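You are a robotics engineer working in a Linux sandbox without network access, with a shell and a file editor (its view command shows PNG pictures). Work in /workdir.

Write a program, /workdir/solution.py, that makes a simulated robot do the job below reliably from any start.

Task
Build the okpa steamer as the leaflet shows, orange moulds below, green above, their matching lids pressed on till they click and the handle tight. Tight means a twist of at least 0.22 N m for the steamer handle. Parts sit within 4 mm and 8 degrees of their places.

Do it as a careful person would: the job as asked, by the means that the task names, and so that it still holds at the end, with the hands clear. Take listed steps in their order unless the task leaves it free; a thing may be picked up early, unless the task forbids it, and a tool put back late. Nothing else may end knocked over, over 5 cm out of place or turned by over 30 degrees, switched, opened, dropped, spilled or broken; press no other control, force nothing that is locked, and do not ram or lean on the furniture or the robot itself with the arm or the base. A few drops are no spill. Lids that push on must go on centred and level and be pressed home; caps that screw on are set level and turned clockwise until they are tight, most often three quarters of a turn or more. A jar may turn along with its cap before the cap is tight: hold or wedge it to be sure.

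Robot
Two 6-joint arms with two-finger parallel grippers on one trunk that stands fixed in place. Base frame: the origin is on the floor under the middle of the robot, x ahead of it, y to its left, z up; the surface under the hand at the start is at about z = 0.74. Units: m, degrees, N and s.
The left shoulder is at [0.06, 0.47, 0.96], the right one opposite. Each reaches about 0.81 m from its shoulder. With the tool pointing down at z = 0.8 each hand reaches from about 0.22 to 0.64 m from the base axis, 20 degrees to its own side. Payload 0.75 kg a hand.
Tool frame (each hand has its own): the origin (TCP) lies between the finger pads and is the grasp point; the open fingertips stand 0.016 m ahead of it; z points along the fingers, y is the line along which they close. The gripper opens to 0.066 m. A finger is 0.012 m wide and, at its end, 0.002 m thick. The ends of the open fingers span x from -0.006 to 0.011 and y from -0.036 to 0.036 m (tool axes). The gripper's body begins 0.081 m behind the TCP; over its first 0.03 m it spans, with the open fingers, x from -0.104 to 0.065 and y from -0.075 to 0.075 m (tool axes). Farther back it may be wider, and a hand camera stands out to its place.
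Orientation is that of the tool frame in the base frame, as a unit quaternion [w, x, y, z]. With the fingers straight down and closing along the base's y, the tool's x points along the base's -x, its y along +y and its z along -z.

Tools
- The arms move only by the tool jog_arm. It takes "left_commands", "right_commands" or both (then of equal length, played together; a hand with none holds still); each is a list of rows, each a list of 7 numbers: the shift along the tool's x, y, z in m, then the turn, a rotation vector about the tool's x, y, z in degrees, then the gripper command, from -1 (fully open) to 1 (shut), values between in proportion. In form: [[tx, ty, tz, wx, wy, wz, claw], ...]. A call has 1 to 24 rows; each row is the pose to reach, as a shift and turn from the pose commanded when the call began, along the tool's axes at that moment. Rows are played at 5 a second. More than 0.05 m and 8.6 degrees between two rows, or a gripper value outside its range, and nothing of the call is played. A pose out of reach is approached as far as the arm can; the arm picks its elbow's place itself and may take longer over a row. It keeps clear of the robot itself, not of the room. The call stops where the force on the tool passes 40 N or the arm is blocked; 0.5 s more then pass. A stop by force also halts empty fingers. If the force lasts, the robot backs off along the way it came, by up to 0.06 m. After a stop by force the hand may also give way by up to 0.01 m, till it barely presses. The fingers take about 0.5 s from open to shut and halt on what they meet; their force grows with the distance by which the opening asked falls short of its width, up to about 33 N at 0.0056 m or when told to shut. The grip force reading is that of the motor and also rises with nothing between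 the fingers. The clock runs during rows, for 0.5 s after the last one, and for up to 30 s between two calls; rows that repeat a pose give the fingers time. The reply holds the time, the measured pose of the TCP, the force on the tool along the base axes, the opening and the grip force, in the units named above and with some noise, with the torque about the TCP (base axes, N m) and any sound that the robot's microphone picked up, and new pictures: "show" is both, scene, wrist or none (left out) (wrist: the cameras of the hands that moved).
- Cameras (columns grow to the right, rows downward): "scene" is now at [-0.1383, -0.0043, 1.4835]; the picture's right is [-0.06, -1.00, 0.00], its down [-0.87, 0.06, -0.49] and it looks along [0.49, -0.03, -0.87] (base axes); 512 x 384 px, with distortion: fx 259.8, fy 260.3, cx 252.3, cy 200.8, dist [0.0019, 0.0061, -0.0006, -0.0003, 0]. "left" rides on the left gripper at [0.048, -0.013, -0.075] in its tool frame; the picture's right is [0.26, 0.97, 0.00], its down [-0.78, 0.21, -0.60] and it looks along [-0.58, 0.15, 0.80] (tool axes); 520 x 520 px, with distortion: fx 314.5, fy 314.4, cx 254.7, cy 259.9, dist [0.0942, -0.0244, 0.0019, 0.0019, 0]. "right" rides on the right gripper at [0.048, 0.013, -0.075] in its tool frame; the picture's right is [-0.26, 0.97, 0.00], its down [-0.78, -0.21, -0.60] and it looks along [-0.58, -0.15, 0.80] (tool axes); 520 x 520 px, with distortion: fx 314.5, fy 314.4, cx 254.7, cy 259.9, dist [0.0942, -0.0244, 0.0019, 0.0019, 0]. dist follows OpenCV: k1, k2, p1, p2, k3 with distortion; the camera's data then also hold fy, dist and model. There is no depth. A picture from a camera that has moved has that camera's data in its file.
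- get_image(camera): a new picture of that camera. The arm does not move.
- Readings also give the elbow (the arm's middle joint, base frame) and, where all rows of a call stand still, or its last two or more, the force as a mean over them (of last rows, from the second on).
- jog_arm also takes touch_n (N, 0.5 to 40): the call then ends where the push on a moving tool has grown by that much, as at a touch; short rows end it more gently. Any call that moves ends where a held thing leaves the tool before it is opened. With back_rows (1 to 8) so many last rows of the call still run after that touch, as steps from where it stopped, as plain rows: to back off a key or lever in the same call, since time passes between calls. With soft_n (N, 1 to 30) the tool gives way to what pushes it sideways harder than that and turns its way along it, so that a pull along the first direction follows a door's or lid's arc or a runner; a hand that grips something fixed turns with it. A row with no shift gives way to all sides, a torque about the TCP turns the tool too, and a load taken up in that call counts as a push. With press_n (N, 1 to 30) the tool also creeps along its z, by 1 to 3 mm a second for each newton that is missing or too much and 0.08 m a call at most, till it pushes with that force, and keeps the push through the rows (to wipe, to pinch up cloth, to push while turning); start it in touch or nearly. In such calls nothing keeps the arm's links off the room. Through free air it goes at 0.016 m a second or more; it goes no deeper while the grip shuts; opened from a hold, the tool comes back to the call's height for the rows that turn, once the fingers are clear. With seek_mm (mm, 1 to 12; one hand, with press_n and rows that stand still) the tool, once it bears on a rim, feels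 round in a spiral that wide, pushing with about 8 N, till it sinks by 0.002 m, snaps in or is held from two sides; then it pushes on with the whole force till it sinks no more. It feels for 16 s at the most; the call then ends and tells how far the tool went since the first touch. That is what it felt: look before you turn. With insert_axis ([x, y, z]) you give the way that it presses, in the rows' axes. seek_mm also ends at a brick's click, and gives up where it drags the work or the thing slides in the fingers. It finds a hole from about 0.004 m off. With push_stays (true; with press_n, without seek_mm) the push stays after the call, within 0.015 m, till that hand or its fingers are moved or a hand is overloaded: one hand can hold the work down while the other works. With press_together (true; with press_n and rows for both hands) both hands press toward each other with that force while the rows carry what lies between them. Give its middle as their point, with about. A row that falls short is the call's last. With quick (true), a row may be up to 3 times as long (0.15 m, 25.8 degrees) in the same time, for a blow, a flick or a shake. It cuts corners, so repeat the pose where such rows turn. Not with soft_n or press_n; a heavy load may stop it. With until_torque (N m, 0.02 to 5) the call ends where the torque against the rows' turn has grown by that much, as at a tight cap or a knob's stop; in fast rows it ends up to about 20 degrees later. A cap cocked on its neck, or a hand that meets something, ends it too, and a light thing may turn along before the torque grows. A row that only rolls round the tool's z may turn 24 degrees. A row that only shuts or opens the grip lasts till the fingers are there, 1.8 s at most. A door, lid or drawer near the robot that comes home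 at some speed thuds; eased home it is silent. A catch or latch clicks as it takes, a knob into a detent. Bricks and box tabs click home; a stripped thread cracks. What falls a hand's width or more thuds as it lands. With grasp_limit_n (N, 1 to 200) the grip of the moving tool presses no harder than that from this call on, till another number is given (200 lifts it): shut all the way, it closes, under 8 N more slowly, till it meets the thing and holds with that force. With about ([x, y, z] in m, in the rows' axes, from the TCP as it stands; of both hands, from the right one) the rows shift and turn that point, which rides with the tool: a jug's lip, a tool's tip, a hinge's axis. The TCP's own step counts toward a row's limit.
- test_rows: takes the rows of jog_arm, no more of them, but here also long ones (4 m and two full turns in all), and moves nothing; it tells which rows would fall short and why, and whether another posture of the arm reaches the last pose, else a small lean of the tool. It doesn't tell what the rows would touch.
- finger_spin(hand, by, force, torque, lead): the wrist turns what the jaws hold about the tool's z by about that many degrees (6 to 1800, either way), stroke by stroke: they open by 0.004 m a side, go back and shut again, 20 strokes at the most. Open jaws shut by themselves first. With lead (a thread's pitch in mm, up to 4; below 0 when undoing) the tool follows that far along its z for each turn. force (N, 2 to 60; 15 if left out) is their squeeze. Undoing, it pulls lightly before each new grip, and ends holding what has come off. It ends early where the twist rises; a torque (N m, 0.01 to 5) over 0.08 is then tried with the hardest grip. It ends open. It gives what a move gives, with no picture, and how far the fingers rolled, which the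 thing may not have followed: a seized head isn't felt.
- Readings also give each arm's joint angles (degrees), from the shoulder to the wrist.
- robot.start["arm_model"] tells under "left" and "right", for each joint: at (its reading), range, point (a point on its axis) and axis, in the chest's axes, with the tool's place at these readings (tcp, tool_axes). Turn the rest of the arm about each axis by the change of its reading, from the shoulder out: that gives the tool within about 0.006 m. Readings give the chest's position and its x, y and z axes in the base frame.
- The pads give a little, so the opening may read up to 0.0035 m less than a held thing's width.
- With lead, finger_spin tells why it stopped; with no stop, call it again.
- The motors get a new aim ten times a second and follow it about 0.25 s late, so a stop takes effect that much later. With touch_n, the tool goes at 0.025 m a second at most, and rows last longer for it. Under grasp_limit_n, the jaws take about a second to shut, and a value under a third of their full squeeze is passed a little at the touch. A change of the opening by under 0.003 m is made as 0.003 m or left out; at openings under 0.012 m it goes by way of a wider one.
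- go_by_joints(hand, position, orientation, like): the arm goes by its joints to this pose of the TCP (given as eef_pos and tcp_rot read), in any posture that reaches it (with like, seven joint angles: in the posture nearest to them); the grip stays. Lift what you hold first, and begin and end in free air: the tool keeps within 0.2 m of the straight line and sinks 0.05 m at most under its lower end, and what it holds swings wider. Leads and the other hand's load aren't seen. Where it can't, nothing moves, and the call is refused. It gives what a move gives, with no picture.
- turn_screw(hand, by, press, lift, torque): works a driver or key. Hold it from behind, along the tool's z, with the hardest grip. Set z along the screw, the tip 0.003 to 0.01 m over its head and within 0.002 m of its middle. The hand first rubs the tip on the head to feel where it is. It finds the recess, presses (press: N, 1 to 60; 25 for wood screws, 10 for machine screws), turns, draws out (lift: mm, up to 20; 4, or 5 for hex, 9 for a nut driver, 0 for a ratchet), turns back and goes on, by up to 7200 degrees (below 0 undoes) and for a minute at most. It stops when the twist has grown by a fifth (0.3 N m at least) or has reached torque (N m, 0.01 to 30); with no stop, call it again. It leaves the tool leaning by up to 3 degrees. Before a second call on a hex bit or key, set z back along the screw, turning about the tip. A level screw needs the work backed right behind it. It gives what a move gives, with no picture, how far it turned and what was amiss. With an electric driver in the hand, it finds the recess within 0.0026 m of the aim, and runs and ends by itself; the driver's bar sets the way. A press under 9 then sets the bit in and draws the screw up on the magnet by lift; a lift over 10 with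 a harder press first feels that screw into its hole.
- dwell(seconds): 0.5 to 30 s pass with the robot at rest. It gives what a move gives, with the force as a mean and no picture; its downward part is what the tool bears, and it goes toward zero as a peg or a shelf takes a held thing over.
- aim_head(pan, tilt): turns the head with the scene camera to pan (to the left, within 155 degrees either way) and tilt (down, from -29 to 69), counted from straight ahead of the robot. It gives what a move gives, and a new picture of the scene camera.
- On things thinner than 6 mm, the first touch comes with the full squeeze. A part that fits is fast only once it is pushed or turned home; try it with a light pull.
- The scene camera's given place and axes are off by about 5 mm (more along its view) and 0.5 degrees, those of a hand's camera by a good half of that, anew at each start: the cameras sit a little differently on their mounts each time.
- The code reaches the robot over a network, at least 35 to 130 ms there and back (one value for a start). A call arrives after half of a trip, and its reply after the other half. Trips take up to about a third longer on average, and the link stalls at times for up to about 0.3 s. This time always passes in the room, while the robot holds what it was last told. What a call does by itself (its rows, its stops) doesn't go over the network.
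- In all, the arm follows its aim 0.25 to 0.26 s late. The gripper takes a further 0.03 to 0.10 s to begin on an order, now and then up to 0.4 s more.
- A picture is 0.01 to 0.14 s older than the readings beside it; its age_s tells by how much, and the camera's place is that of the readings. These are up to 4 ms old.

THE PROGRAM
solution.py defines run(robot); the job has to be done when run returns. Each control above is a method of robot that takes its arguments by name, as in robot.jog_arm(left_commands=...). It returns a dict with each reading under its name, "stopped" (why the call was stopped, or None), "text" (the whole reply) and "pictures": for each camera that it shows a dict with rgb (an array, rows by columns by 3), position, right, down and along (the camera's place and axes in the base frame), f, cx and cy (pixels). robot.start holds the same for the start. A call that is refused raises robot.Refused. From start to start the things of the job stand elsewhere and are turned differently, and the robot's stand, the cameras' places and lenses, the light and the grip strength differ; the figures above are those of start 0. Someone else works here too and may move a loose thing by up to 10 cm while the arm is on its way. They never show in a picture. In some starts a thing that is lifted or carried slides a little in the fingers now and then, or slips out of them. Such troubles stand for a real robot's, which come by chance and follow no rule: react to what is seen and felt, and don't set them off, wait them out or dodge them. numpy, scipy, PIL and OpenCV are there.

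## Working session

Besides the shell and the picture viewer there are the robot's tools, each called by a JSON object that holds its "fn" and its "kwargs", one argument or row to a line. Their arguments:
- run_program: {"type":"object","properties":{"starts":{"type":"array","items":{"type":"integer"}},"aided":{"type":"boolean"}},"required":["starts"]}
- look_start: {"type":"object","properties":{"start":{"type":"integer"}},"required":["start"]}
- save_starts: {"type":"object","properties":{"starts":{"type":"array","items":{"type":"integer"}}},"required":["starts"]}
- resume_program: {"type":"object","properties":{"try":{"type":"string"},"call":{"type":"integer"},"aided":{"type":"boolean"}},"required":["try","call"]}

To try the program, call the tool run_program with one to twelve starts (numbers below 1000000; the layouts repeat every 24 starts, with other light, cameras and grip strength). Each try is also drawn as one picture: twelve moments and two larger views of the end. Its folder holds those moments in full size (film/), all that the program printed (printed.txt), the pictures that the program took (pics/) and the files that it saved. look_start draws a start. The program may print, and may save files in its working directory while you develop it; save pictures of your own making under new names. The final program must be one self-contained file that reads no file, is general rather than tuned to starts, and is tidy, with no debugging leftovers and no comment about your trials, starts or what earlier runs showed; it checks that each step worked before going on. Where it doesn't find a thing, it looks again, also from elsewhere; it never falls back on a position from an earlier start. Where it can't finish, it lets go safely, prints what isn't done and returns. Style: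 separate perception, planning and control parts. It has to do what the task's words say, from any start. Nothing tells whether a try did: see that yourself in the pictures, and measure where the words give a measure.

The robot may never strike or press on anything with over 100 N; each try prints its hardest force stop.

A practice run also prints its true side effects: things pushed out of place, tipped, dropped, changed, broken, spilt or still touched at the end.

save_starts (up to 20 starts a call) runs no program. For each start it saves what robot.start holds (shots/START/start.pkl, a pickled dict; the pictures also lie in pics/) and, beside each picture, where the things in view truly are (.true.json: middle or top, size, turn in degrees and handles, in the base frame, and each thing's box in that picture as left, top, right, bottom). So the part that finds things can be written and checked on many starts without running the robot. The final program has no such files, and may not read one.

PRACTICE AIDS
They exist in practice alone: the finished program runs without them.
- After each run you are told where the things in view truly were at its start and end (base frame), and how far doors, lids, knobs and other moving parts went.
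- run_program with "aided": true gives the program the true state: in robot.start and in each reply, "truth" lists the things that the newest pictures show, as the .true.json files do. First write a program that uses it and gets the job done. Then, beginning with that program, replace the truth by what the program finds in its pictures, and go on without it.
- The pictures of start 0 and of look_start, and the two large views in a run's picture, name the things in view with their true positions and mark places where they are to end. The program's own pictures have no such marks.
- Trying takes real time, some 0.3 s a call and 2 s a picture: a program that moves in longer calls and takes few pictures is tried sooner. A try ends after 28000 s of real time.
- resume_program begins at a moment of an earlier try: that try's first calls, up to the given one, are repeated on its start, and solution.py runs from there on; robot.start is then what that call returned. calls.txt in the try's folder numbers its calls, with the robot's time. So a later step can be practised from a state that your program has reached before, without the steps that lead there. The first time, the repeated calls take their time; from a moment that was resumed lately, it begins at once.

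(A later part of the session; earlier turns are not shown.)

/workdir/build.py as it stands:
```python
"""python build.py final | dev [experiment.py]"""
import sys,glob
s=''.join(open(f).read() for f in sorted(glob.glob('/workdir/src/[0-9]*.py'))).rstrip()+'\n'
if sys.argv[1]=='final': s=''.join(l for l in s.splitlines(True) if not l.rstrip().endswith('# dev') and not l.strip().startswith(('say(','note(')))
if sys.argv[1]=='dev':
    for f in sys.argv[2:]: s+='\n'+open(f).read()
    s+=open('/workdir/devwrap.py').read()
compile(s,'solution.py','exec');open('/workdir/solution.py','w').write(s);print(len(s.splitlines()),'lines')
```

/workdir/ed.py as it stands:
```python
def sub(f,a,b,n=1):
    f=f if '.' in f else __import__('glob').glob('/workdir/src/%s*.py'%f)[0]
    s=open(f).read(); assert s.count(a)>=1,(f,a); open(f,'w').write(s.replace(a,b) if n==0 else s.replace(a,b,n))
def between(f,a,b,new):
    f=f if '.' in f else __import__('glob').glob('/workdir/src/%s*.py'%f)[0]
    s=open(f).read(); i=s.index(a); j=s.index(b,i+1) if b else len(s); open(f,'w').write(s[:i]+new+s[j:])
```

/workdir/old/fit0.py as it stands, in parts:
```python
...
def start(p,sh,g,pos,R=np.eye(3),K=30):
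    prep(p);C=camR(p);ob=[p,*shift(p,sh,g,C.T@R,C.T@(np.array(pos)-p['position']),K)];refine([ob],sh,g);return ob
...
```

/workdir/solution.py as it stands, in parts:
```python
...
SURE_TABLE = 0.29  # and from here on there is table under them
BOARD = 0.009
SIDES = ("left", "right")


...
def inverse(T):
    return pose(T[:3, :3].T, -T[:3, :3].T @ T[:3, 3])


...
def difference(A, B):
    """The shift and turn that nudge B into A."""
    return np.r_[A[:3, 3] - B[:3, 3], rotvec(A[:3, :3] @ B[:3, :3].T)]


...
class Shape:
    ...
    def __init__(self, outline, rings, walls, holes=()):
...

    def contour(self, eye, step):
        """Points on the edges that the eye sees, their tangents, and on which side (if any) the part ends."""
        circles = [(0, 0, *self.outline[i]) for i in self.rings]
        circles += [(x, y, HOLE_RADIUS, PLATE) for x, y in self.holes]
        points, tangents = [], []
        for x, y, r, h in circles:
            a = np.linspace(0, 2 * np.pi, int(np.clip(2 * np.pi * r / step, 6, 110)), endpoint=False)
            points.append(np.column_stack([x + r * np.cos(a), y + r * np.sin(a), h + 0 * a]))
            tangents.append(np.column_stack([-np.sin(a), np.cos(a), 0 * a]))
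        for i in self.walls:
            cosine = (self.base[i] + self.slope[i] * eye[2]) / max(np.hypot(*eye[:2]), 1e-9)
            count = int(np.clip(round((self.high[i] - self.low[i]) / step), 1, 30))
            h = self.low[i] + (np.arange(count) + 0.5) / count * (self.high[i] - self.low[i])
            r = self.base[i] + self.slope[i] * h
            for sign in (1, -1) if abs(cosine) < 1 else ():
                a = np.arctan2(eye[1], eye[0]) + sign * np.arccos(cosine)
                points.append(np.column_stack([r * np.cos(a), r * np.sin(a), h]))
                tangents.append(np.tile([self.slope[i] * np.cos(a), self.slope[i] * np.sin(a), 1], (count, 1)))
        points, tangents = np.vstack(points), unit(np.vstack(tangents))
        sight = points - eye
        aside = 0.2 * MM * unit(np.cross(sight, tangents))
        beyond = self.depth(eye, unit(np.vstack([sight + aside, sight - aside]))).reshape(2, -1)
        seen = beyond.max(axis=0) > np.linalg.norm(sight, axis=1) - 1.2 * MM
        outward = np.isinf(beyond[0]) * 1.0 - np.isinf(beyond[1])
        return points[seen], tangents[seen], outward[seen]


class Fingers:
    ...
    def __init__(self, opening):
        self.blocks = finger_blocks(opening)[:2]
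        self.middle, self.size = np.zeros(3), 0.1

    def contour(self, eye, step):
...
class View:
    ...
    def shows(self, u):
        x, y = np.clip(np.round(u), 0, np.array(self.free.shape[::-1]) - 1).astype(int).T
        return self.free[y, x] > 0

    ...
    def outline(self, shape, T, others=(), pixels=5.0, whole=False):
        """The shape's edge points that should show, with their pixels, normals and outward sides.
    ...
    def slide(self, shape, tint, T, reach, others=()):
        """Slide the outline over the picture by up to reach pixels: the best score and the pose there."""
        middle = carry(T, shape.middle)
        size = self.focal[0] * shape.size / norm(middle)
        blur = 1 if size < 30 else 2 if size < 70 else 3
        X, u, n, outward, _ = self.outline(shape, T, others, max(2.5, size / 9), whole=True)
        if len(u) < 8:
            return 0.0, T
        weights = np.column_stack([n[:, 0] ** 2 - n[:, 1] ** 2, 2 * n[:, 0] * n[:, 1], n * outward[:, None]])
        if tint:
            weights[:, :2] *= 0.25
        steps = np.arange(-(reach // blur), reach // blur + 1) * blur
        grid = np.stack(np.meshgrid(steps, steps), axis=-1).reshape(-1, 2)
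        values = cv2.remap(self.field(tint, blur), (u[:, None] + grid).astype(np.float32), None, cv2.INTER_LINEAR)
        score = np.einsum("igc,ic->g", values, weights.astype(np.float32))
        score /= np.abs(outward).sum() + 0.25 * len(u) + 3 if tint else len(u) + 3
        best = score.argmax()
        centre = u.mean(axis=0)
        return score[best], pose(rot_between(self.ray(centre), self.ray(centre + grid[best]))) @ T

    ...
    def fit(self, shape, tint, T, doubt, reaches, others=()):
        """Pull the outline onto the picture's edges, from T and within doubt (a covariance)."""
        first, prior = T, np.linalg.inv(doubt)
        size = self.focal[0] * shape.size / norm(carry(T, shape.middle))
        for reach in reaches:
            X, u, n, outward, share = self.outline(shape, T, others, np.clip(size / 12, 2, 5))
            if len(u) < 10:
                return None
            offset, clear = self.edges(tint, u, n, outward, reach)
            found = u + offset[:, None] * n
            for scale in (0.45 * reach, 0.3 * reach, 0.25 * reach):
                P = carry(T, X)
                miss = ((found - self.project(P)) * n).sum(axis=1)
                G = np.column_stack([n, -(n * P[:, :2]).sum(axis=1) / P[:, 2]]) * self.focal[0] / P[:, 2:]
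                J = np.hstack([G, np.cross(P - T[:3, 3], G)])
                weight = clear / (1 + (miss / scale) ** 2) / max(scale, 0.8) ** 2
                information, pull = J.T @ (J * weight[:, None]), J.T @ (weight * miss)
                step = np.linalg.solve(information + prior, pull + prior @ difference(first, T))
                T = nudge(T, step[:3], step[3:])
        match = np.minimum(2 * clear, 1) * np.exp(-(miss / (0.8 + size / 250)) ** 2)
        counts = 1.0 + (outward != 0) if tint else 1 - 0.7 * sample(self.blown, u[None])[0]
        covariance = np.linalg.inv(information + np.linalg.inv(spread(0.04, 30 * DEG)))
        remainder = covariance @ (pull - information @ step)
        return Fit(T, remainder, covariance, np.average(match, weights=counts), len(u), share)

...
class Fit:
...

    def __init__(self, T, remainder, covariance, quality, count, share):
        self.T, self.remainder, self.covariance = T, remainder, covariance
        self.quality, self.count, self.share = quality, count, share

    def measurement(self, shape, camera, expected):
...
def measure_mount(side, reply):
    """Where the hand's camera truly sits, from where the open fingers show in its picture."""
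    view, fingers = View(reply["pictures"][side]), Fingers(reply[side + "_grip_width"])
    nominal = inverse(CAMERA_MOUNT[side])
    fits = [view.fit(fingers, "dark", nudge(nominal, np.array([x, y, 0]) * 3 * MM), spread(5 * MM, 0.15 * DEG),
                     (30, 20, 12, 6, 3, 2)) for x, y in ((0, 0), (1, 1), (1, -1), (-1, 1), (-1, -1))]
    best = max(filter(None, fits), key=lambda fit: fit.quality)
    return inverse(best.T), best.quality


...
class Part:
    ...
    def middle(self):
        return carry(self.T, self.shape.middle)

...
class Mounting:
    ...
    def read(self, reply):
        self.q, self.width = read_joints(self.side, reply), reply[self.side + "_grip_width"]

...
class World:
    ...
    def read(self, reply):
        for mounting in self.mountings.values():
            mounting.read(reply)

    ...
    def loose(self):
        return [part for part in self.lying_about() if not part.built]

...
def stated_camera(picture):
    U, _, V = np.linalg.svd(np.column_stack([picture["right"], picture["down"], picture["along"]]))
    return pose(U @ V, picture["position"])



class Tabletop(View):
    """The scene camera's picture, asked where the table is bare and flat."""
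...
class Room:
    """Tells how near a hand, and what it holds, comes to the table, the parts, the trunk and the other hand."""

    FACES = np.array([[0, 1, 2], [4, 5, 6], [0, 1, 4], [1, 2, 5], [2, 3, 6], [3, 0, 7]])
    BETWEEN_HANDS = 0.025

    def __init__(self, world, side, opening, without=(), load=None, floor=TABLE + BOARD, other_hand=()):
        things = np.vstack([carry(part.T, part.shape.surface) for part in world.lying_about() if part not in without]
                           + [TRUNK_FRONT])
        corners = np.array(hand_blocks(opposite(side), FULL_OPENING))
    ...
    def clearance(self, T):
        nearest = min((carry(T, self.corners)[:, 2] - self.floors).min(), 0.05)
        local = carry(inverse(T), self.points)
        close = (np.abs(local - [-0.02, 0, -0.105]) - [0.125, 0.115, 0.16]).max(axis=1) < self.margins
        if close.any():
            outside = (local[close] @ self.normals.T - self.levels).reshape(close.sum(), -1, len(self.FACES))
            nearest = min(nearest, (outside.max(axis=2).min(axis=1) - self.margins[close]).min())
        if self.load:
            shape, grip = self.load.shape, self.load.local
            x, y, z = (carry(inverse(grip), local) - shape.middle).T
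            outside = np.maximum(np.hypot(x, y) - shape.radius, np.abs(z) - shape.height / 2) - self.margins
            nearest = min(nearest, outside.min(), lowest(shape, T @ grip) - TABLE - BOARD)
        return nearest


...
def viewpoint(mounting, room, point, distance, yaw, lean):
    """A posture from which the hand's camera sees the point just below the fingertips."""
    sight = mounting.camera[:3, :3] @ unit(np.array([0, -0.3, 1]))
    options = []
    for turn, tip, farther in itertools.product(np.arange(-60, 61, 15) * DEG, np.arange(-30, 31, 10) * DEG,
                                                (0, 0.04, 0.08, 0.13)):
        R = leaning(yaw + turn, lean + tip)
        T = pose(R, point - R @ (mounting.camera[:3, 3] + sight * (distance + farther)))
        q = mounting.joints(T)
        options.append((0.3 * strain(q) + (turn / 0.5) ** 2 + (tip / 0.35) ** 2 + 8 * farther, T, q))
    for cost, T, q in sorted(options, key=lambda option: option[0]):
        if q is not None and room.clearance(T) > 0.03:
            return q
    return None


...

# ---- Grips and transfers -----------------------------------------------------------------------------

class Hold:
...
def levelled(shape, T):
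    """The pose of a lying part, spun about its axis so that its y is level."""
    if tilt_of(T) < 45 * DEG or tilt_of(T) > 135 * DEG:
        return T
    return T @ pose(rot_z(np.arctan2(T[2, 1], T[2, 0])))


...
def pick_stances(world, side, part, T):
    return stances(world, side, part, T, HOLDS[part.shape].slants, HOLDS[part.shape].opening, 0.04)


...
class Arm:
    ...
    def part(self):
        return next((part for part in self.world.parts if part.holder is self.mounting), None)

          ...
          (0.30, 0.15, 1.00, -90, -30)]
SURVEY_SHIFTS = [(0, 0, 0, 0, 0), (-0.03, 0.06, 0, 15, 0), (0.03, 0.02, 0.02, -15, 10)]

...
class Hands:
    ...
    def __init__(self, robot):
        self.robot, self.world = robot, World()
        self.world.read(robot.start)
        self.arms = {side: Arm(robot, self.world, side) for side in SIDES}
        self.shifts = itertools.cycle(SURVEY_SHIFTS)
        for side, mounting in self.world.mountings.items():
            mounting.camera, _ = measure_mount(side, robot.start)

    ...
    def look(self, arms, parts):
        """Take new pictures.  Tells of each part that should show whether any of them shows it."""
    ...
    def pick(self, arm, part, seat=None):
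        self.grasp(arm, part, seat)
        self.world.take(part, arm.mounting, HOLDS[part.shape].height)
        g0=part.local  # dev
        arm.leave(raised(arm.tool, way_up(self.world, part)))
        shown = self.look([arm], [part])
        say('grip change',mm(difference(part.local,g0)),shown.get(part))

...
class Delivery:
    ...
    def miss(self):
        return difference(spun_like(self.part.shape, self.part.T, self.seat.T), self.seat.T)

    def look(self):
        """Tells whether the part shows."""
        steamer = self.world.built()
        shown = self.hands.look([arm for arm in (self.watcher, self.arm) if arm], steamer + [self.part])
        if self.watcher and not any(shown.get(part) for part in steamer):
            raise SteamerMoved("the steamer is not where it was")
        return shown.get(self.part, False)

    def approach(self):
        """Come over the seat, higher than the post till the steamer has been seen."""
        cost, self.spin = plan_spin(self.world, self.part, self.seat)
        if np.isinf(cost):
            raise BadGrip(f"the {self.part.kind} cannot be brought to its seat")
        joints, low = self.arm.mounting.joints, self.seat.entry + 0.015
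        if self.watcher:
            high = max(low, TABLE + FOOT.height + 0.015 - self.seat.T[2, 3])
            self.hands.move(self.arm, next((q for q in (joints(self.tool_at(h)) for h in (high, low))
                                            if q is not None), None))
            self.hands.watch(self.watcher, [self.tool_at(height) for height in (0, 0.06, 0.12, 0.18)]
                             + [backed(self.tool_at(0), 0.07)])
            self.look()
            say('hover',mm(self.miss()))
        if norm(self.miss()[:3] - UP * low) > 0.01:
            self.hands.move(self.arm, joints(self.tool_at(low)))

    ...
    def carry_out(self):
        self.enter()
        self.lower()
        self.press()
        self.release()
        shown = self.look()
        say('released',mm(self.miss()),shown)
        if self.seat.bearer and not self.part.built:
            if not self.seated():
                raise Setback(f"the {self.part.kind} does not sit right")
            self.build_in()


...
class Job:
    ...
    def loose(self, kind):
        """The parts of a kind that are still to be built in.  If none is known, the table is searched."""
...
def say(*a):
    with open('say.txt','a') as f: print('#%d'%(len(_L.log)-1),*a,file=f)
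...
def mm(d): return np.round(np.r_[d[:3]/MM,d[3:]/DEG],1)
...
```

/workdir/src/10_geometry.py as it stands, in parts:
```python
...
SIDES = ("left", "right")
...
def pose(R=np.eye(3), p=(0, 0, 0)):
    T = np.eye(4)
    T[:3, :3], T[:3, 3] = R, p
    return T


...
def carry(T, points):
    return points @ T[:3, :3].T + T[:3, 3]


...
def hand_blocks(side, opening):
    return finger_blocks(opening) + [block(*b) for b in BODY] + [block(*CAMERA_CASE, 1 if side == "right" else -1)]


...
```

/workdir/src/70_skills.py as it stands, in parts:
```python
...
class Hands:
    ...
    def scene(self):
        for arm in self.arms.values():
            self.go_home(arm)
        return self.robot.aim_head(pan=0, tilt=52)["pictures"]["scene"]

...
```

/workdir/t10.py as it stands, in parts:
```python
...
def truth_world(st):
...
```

View /workdir/tmp/a.png

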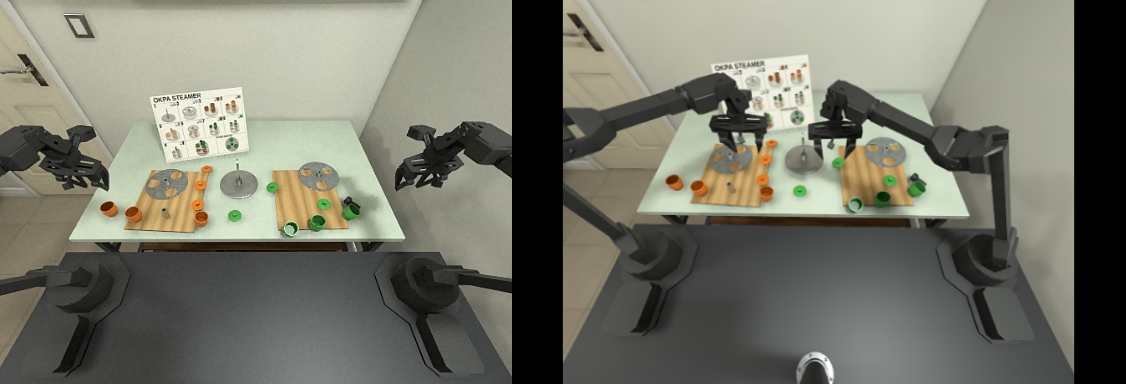

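```bash
cd /workdir && export OMP_NUM_THREADS=1 && cat > t35.py <<'E'
from lib import *
out={}
for pre in sys.argv[1:]:
  for d in sorted(glob.glob(f'runs/{pre}*')):
    if not os.path.exists(d+'/log.pkl'): continue
    log,notes=pickle.load(open(d+'/log.pkl','rb'));e={}
    for s in SIDES:
        B=np.vstack(hand_blocks(s,.066));v=[]
        for i,(n,k,r) in enumerate(log):
            if isinstance(r,dict) and s+'_eef_pos' in r and abs(r[s+'_eef_pos'][1])>.45:
                w,x,y,z=r[s+'_tcp_rot'];T=pose(Rotation.from_quat([x,y,z,w]).as_matrix(),r[s+'_eef_pos'])
                v.append((round(np.abs(carry(T,B)[:,1]).max(),3),i))
        e[s]=max(v)
    out[d[5:]]=e
    print(d[-3:],int(d.split('start')[1])%24,'L%.3f@%d R%.3f@%d'%(*e['left'],*e['right']),end=' | ')
E
python t35.py 022 023 026; python - <<'E'
import cv2,glob,numpy as np
ims=[cv2.resize(cv2.imread(glob.glob(f'/workdir/shots/{k}/pics/*scene.png')[0])[:260],None,fx=.62,fy=.62,interpolation=cv2.INTER_AREA) for k in range(24)]
for k,i in enumerate(ims): cv2.putText(i,str(k),(150,20),0,.6,(0,0,255),2)
cv2.imwrite('/workdir/tmp/a.png',np.vstack([np.hstack(ims[r*4:r*4+4]) for r in range(6)]))
E
```

```text
194 2 L0.624@108 R0.619@28 | 196 4 L0.662@90 R0.619@28 | 199 7 L0.703@225 R0.619@28 | 200 8 L0.654@70 R0.620@27 | 202 10 L0.687@80 R0.619@28 | 203 11 L0.620@6 R0.619@28 | 204 12 L0.697@142 R0.620@24 | 211 19 L0.619@6 R0.620@28 | 212 20 L0.622@6 R0.625@358 | 213 21 L0.620@6 R0.620@28 | 214 22 L0.748@121 R0.620@27 | 215 23 L0.688@73 R0.688@95 | 216 0 L0.620@6 R0.619@28 | 217 1 L0.699@75 R0.619@27 | 219 3 L0.667@127 R0.620@27 | 221 5 L0.619@6 R0.621@28 | 222 6 L0.620@6 R0.620@28 | 225 9 L0.619@6 R0.620@28 | 229 13 L0.765@126 R0.620@28 | 230 14 L0.620@6 R0.620@28 | 231 15 L0.620@6 R0.675@49 | 232 16 L0.620@6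 R0.637@371 | 233 17 L0.620@6 R0.632@60 | 234 18 L0.724@85 R0.620@28 | 242 2 L0.623@106 R0.621@28 | 244 4 L0.688@63 R0.716@58 | 247 7 L0.703@227 R0.619@28 | 249 9 L0.620@6 R0.619@28 | 250 10 L0.688@279 R0.688@300 | 251 11 L0.687@272 R0.690@294 | 252 12 L0.710@140 R0.619@24 | 256 16 L0.619@6 R0.741@335 | 259 19 L0.619@6 R0.621@28 | 260 20 L0.621@6 R0.751@474 | 261 21 L0.619@6 R0.620@28 | 263 23 L0.687@76 R0.687@98 | 
```

View /workdir/tmp/a.png

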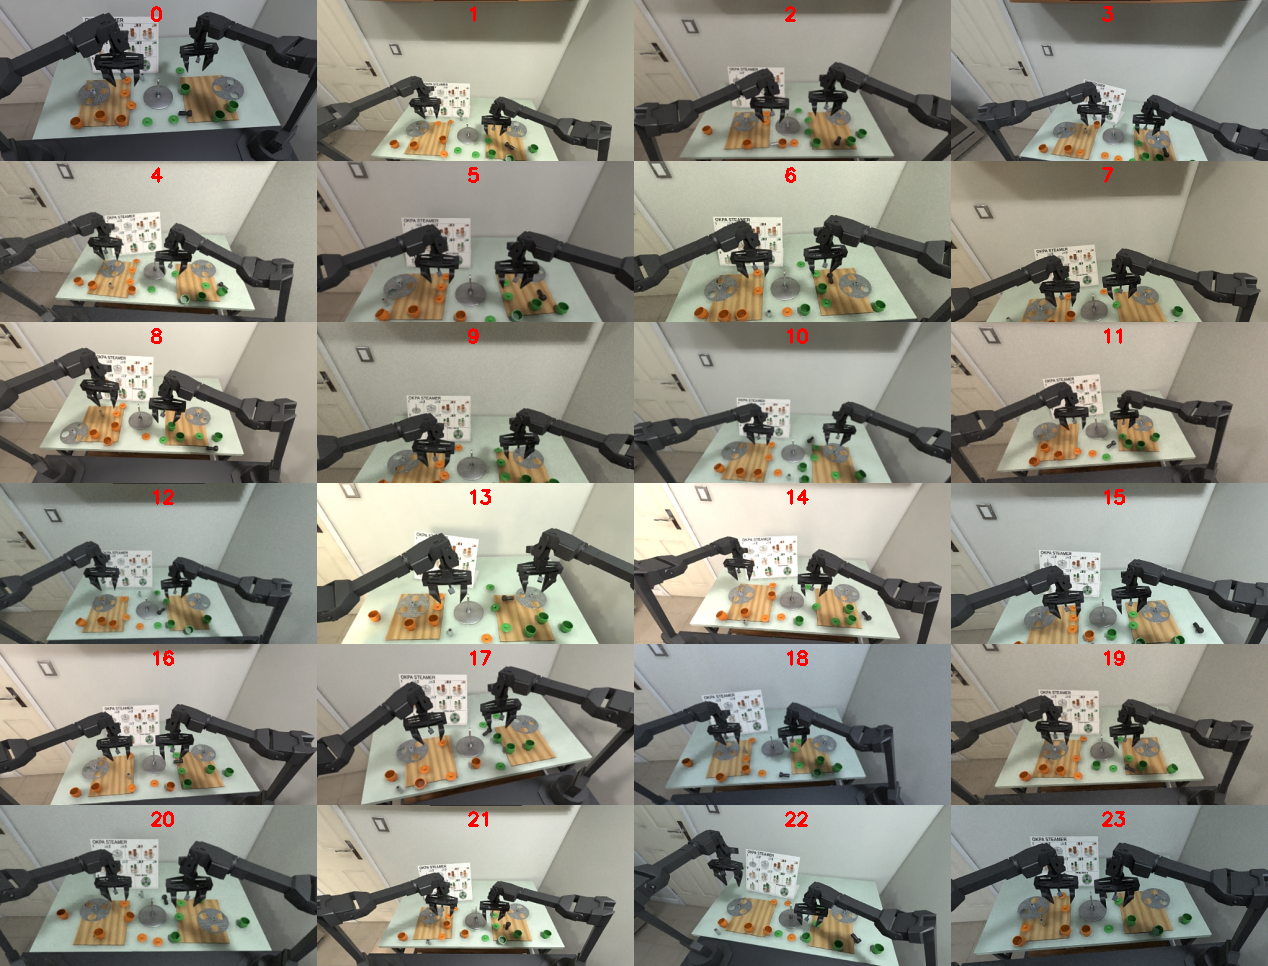

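```bash
cd /workdir && export OMP_NUM_THREADS=1 OPENBLAS_NUM_THREADS=1 && python - <<'E'
from ed import *
sub('10','''BOARD = 0.009
''','''BOARD = 0.009
WALL = -0.70  # the y up to which the wall on the table's right leaves room
''')
sub('40','''        nearest = min((carry(T, self.corners)[:, 2] - self.floors).min(), 0.05)
''','''        _, y, z = carry(T, self.corners).T
        nearest = min((z - self.floors).min(), y.min() - WALL, 0.05)
''')
sub('40','comes to the table, the parts, the trunk and the other hand."""','comes to the furniture, the parts and the rest of the robot."""')
sub('70','(-0.03, 0.06, 0, 15, 0)','(-0.03, 0.04, 0, 15, 0)')
sub('70','''        shown = self.look([arm], [part])
        say('grip change',mm(difference(part.local,g0)),shown.get(part))''','''        self.look([arm], [part])
        say('grip change',mm(difference(part.local,g0)))''')
sub('70','''        shown = self.look()
        say('released',mm(self.miss()),shown)''','''        self.look()
        say('released',mm(self.miss()))''')
sub('70','''        """Tells whether the part shows."""
        steamer''','''        steamer''')
sub('70','''        return shown.get(self.part, False)
''','')
sub('20','''    def __init__(self, T, remainder, covariance, quality, count, share):
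        self.T, self.remainder, self.covariance = T, remainder, covariance
        self.quality, self.count, self.share = quality, count, share
''','''    def __init__(self, T, remainder, covariance, quality, share):
        self.T, self.remainder, self.covariance = T, remainder, covariance
        self.quality, self.share = quality, share
''')
sub('20','weights=counts), len(u), share)','weights=counts), share)')
sub('20','return inverse(best.T), best.quality','return inverse(best.T)')
sub('70','mounting.camera, _ = measure_mount','mounting.camera = measure_mount')
sub('30','''picture["position"])



class''','''picture["position"])


class''')
sub('50','''
# ---- Grips''','''# ---- Grips''')
E
python build.py final; cp solution.py tmp/final.py; python - <<'E'
import ast,re,collections
s=open('/workdir/tmp/final.py').read();t=ast.parse(s)
for i,l in enumerate(s.split('\n'),1):
    if len(l)>120: print('long',i,len(l))
for m in re.finditer(r'\n{4,}',s): print('blank',s[:m.start()].count('\n'))
for m in re.finditer(r'[^\n]\n\n?(class |def |# ----|# ====.*\n# \w)',s):
    ln=s[:m.start()].count('\n')+1
    if not s.split('\n')[ln-1].startswith('#'): print('fewblank',ln)
for f in ast.walk(t):
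    if isinstance(f,ast.FunctionDef):
        st={n.id for n in ast.walk(f) if isinstance(n,ast.Name) and isinstance(n.ctx,ast.Store)}|{a.arg for a in f.args.args}
        ld={n.id for n in ast.walk(f) if isinstance(n,ast.Name) and isinstance(n.ctx,ast.Load)}
        if st-ld-{'_','self'}: print('unused',f.name,st-ld-{'_','self'})
c=collections.Counter(re.findall(r'\w+',s))
names={f.name for f in ast.walk(t) if isinstance(f,(ast.FunctionDef,ast.ClassDef))}|{n.attr for n in ast.walk(t) if isinstance(n,ast.Attribute) and isinstance(n.ctx,ast.Store)}|{n.id for n in ast.walk(t) if isinstance(n,ast.Name) and n.id.isupper()}
print([n for n in names if c[n]<2])
E
(time python t10.py > tmp/t10.txt 2>&1) 2>&1 | grep real; tail -30 tmp/t10.txt | cut -c1-200
```

```text
2304 lines
fewblank 14
fewblank 1037
fewblank 1432
unused viewpoint {'cost'}
unused levelled {'shape'}
unused contour {'step'}
unused slide {'X'}
['run']
real	0m0.540s
```

```bash
cd /workdir && export OMP_NUM_THREADS=1 OPENBLAS_NUM_THREADS=1 && sed -n '1035,1040p;1430,1435p' tmp/final.py; cat t10.py | head -50; grep -n "levelled(" src/*.py | cut -c1-140
```

```text
    def bare(self, point, radius):
        patch = point + surface_points(np.array([[0, 0], [radius + 0.015, 0]]), 0.004)
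        return np.percentile(sample(self.steps, self.project(carry(self.back, patch))[None]), 97) < 0.04

# ======================================================================================================
# Planning

def lid_seat(mould):
    return Seat(mould, pose(p=UP * (MOULD.height - PLUG)), PLUG, 1.2 * MM, [8, 8, 3])

# ======================================================================================================
# Control
# plan the whole job on the true layouts (level poses; surveyed poses where a run exists)
from lib import *
from multiprocessing import Pool
def truth_world(st):
    runs=sorted(d for d in glob.glob('runs/0[12][0-9]_start*') if int(d.split('start')[1])%24==st and int(d[5:8])>=19)
    for d in runs[::-1]:
        log,notes=pickle.load(open(d+'/log.pkl','rb'));ns=[n[0] for n in notes if n[1]=='state']
        if ns and log[1][0]=='go_by_joints':
            w=state_at(log,notes,ns[0]);w.foot.built=True;return w
    w=World();d=json.load(open(glob.glob(f'shots/{st}/pics/*scene.true.json')[0]));tr=d if isinstance(d,list) else d.get('things',d)
    for k,T,tilt in truth_parts(tr):
        p=w.missing(k)[0];w.put(p,T,spread(.001,.01))
    w.foot.built=True
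    return w
def job(st):
    w=truth_world(st);t0=time.process_time();o=['%d foot %s'%(st,w.foot.T[:2,3])]
    K=lambda k:[p for p in w.loose() if p.kind==k]
    yaw=plan_tier_yaw(w,K('orange mould')[0])
    def relay(part,seat=None,kf=None):
        if part.shape is TIER:
            spot,others=plan_clearing(w,part);o.append('[clear %s %d]'%(spot,len(others)))
            for b in others: relay(b,None,spot)
        c,side=plan_reach(w,part);o.append('(relay %s %s %s %.1f'%(part.kind,part.T[:2,3],side[0],c))
        if np.isinf(c):
            b=blocker(w,part);o.append('BLOCKED by %s)'%(b and b.kind))
            if b: relay(b);relay(part,seat)
            return
        g=plan_grip(w,side,part,None);part.local,part.holder=inverse(g),w.mountings[side];o.append('lean %.0f roll %.0f'%(np.arccos(np.clip(-g[2,2],-1,1))/DEG,g[2,1]/DEG))
        stop=plan_stop(w if kf is None else w.with_tier_at(kf),part,seat or handle_seat(w.foot),lambda p,r:True)
        o.append('-> %s tilt %.0f)'%(stop.T[:2,3],tilt_of(stop.T)/DEG) if stop else 'NO STOP)');part.holder=None;part.local=dropped(part.shape,stop.T)
    def room():
        for p in w.loose():
            if p.shape is not TIER and shut_in(w,p): relay(p)
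    def do(kind,seats):
        seats=list(seats);done=[];o.append('|'+kind[0]+kind.split()[-1][0])
        while seats and K(kind):
            part,seat,side,c=plan_next(w,K(kind),seats)
            o.append('%s%.1f'%(side[0],c))
            if c>RELAY_COST:
                relay(part,seat);part,seat,side,c=plan_next(w,[part],seats);o.append('%s%.1f'%(side[0],c))
            part.local=seat.T;part.built=True;part.bearer=seat.bearer;seats.remove(seat);done.append(part)
        return done
    room();t1,=do('tier',[tier_seat(w.foot,yaw)])
    ms=do('orange mould',hole_seats(w,t1));do('orange lid',[lid_seat(m) for m in ms])
    do('spacer',[spacer_seat(w.foot)]);room()
    t2,=do('tier',[tier_seat(w.foot,like=t1)])
    ms=do('green mould',hole_seats(w,t2));ls=do('green lid',[lid_seat(m) for m in ms])
    o.append('align %.1f'%min(plan_reach(w,l)[0] for l in ls))
    do('handle',[handle_seat(w.foot)])
    print(' '.join(o),'t %.0f'%(time.process_time()-t0),flush=True)
src/50_transfer.py:55:def levelled(shape, T):
src/50_transfer.py:76:    hold, T = HOLDS[part.shape], levelled(part.shape, T)
src/50_transfer.py:111:    return inverse(part.T) @ levelled(part.shape, part.T) @ hold.tool(SPINS[j], *hold.rough[i])
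```

```bash
cd /workdir && export OMP_NUM_THREADS=1 OPENBLAS_NUM_THREADS=1 && python - <<'E'
from ed import *
sub('50','levelled(shape, T):','levelled(T):');sub('50','levelled(part.shape, T)','levelled(T)');sub('50','levelled(part.shape, part.T)','levelled(part.T)')
sub('40','    for cost, T, q in sorted(options','    for _, T, q in sorted(options')
sub('20','''        X, u, n, outward, _ = self.outline(shape, T, others, max''','''        _, u, n, outward, _ = self.outline(shape, T, others, max''')
sub('10','''    def contour(self, eye, step):
        points, tangents, outward = [], [], []''','''    def contour(self, eye, _step):
        points, tangents, outward = [], [], []''')
sub('50','# ---- Grips','\n# ---- Grips')
sub('build.py',"s=''.join(open(f).read() for f in","s='\\n\\n\\n'.join(open(f).read().strip('\\n') for f in")
E
python build.py final; cat > tmp/w.py <<'E'
import sys;sys.path.insert(0,'/workdir')
src=open('/workdir/t10.py').read();exec(src[:src.index('def job')].replace('from lib import *',open('/workdir/lib.py').read()))
for st in range(24):
    w=truth_world(st);o=[]
    for p in w.loose():
        if p.middle[1]<-.43:
            c=[]
            for WALL in (-9,-.70):
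                c.append(pick_stances(w,'right',p,p.T).min(axis=1))
            ok=np.isfinite(c[0]);o.append('%s %.2f: %.1f>%.1f n%d>%d'%(p.kind[-5:],p.middle[1],c[0].min(),c[1].min(),(c[0]<3).sum(),(c[1]<3).sum()))
    if o: print(st,*o,sep=' | ')
E
time python tmp/w.py; grep -c "" solution.py; python - <<'E'
import re
s=open('/workdir/solution.py').read()
print([s[:m.start()].count('\n') for m in re.finditer(r'\n{4,}',s)])
E
```

```text
2306 lines
0 | tier -0.48: 0.0>0.0 n10>10 | mould -0.44: 0.0>0.0 n12>12
2 | mould -0.48: 0.0>0.0 n11>11
3 | mould -0.46: 0.0>0.0 n11>11
5 | mould -0.44: 0.0>0.0 n12>12
6 | tier -0.43: 0.0>0.0 n10>10 | mould -0.50: 0.1>0.1 n11>11
7 | mould -0.51: 0.0>0.0 n11>11 | mould -0.44: 0.1>0.1 n14>14
13 | mould -0.50: 0.0>0.0 n11>11
14 | andle -0.47: 0.7>0.7 n7>7
15 | andle -0.59: 0.8>0.8 n7>6
16 | mould -0.53: 0.0>0.0 n11>11
17 | tier -0.55: 0.0>0.0 n10>10 | mould -0.48: 0.0>0.0 n12>11
19 | mould -0.44: 0.1>0.1 n14>14
20 | mould -0.53: 0.0>0.0 n11>11
21 | mould -0.52: 0.0>0.0 n11>11
23 | mould -0.51: 0.0>0.0 n11>11
2306
[]
real	0m22.828s
user	0m22.464s
sys	0m0.137s
```

```bash
cd /workdir && export OMP_NUM_THREADS=1 OPENBLAS_NUM_THREADS=1 && python build.py dev && python t11.py 5 2>&1 | tail -3
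```

```text
2401 lines
Stopped because the handle is stuck above the tier.  Not built in: nothing.  The handle is not tight.
calls 633 real 95 cpu 95 MB 129
rows 4232
```

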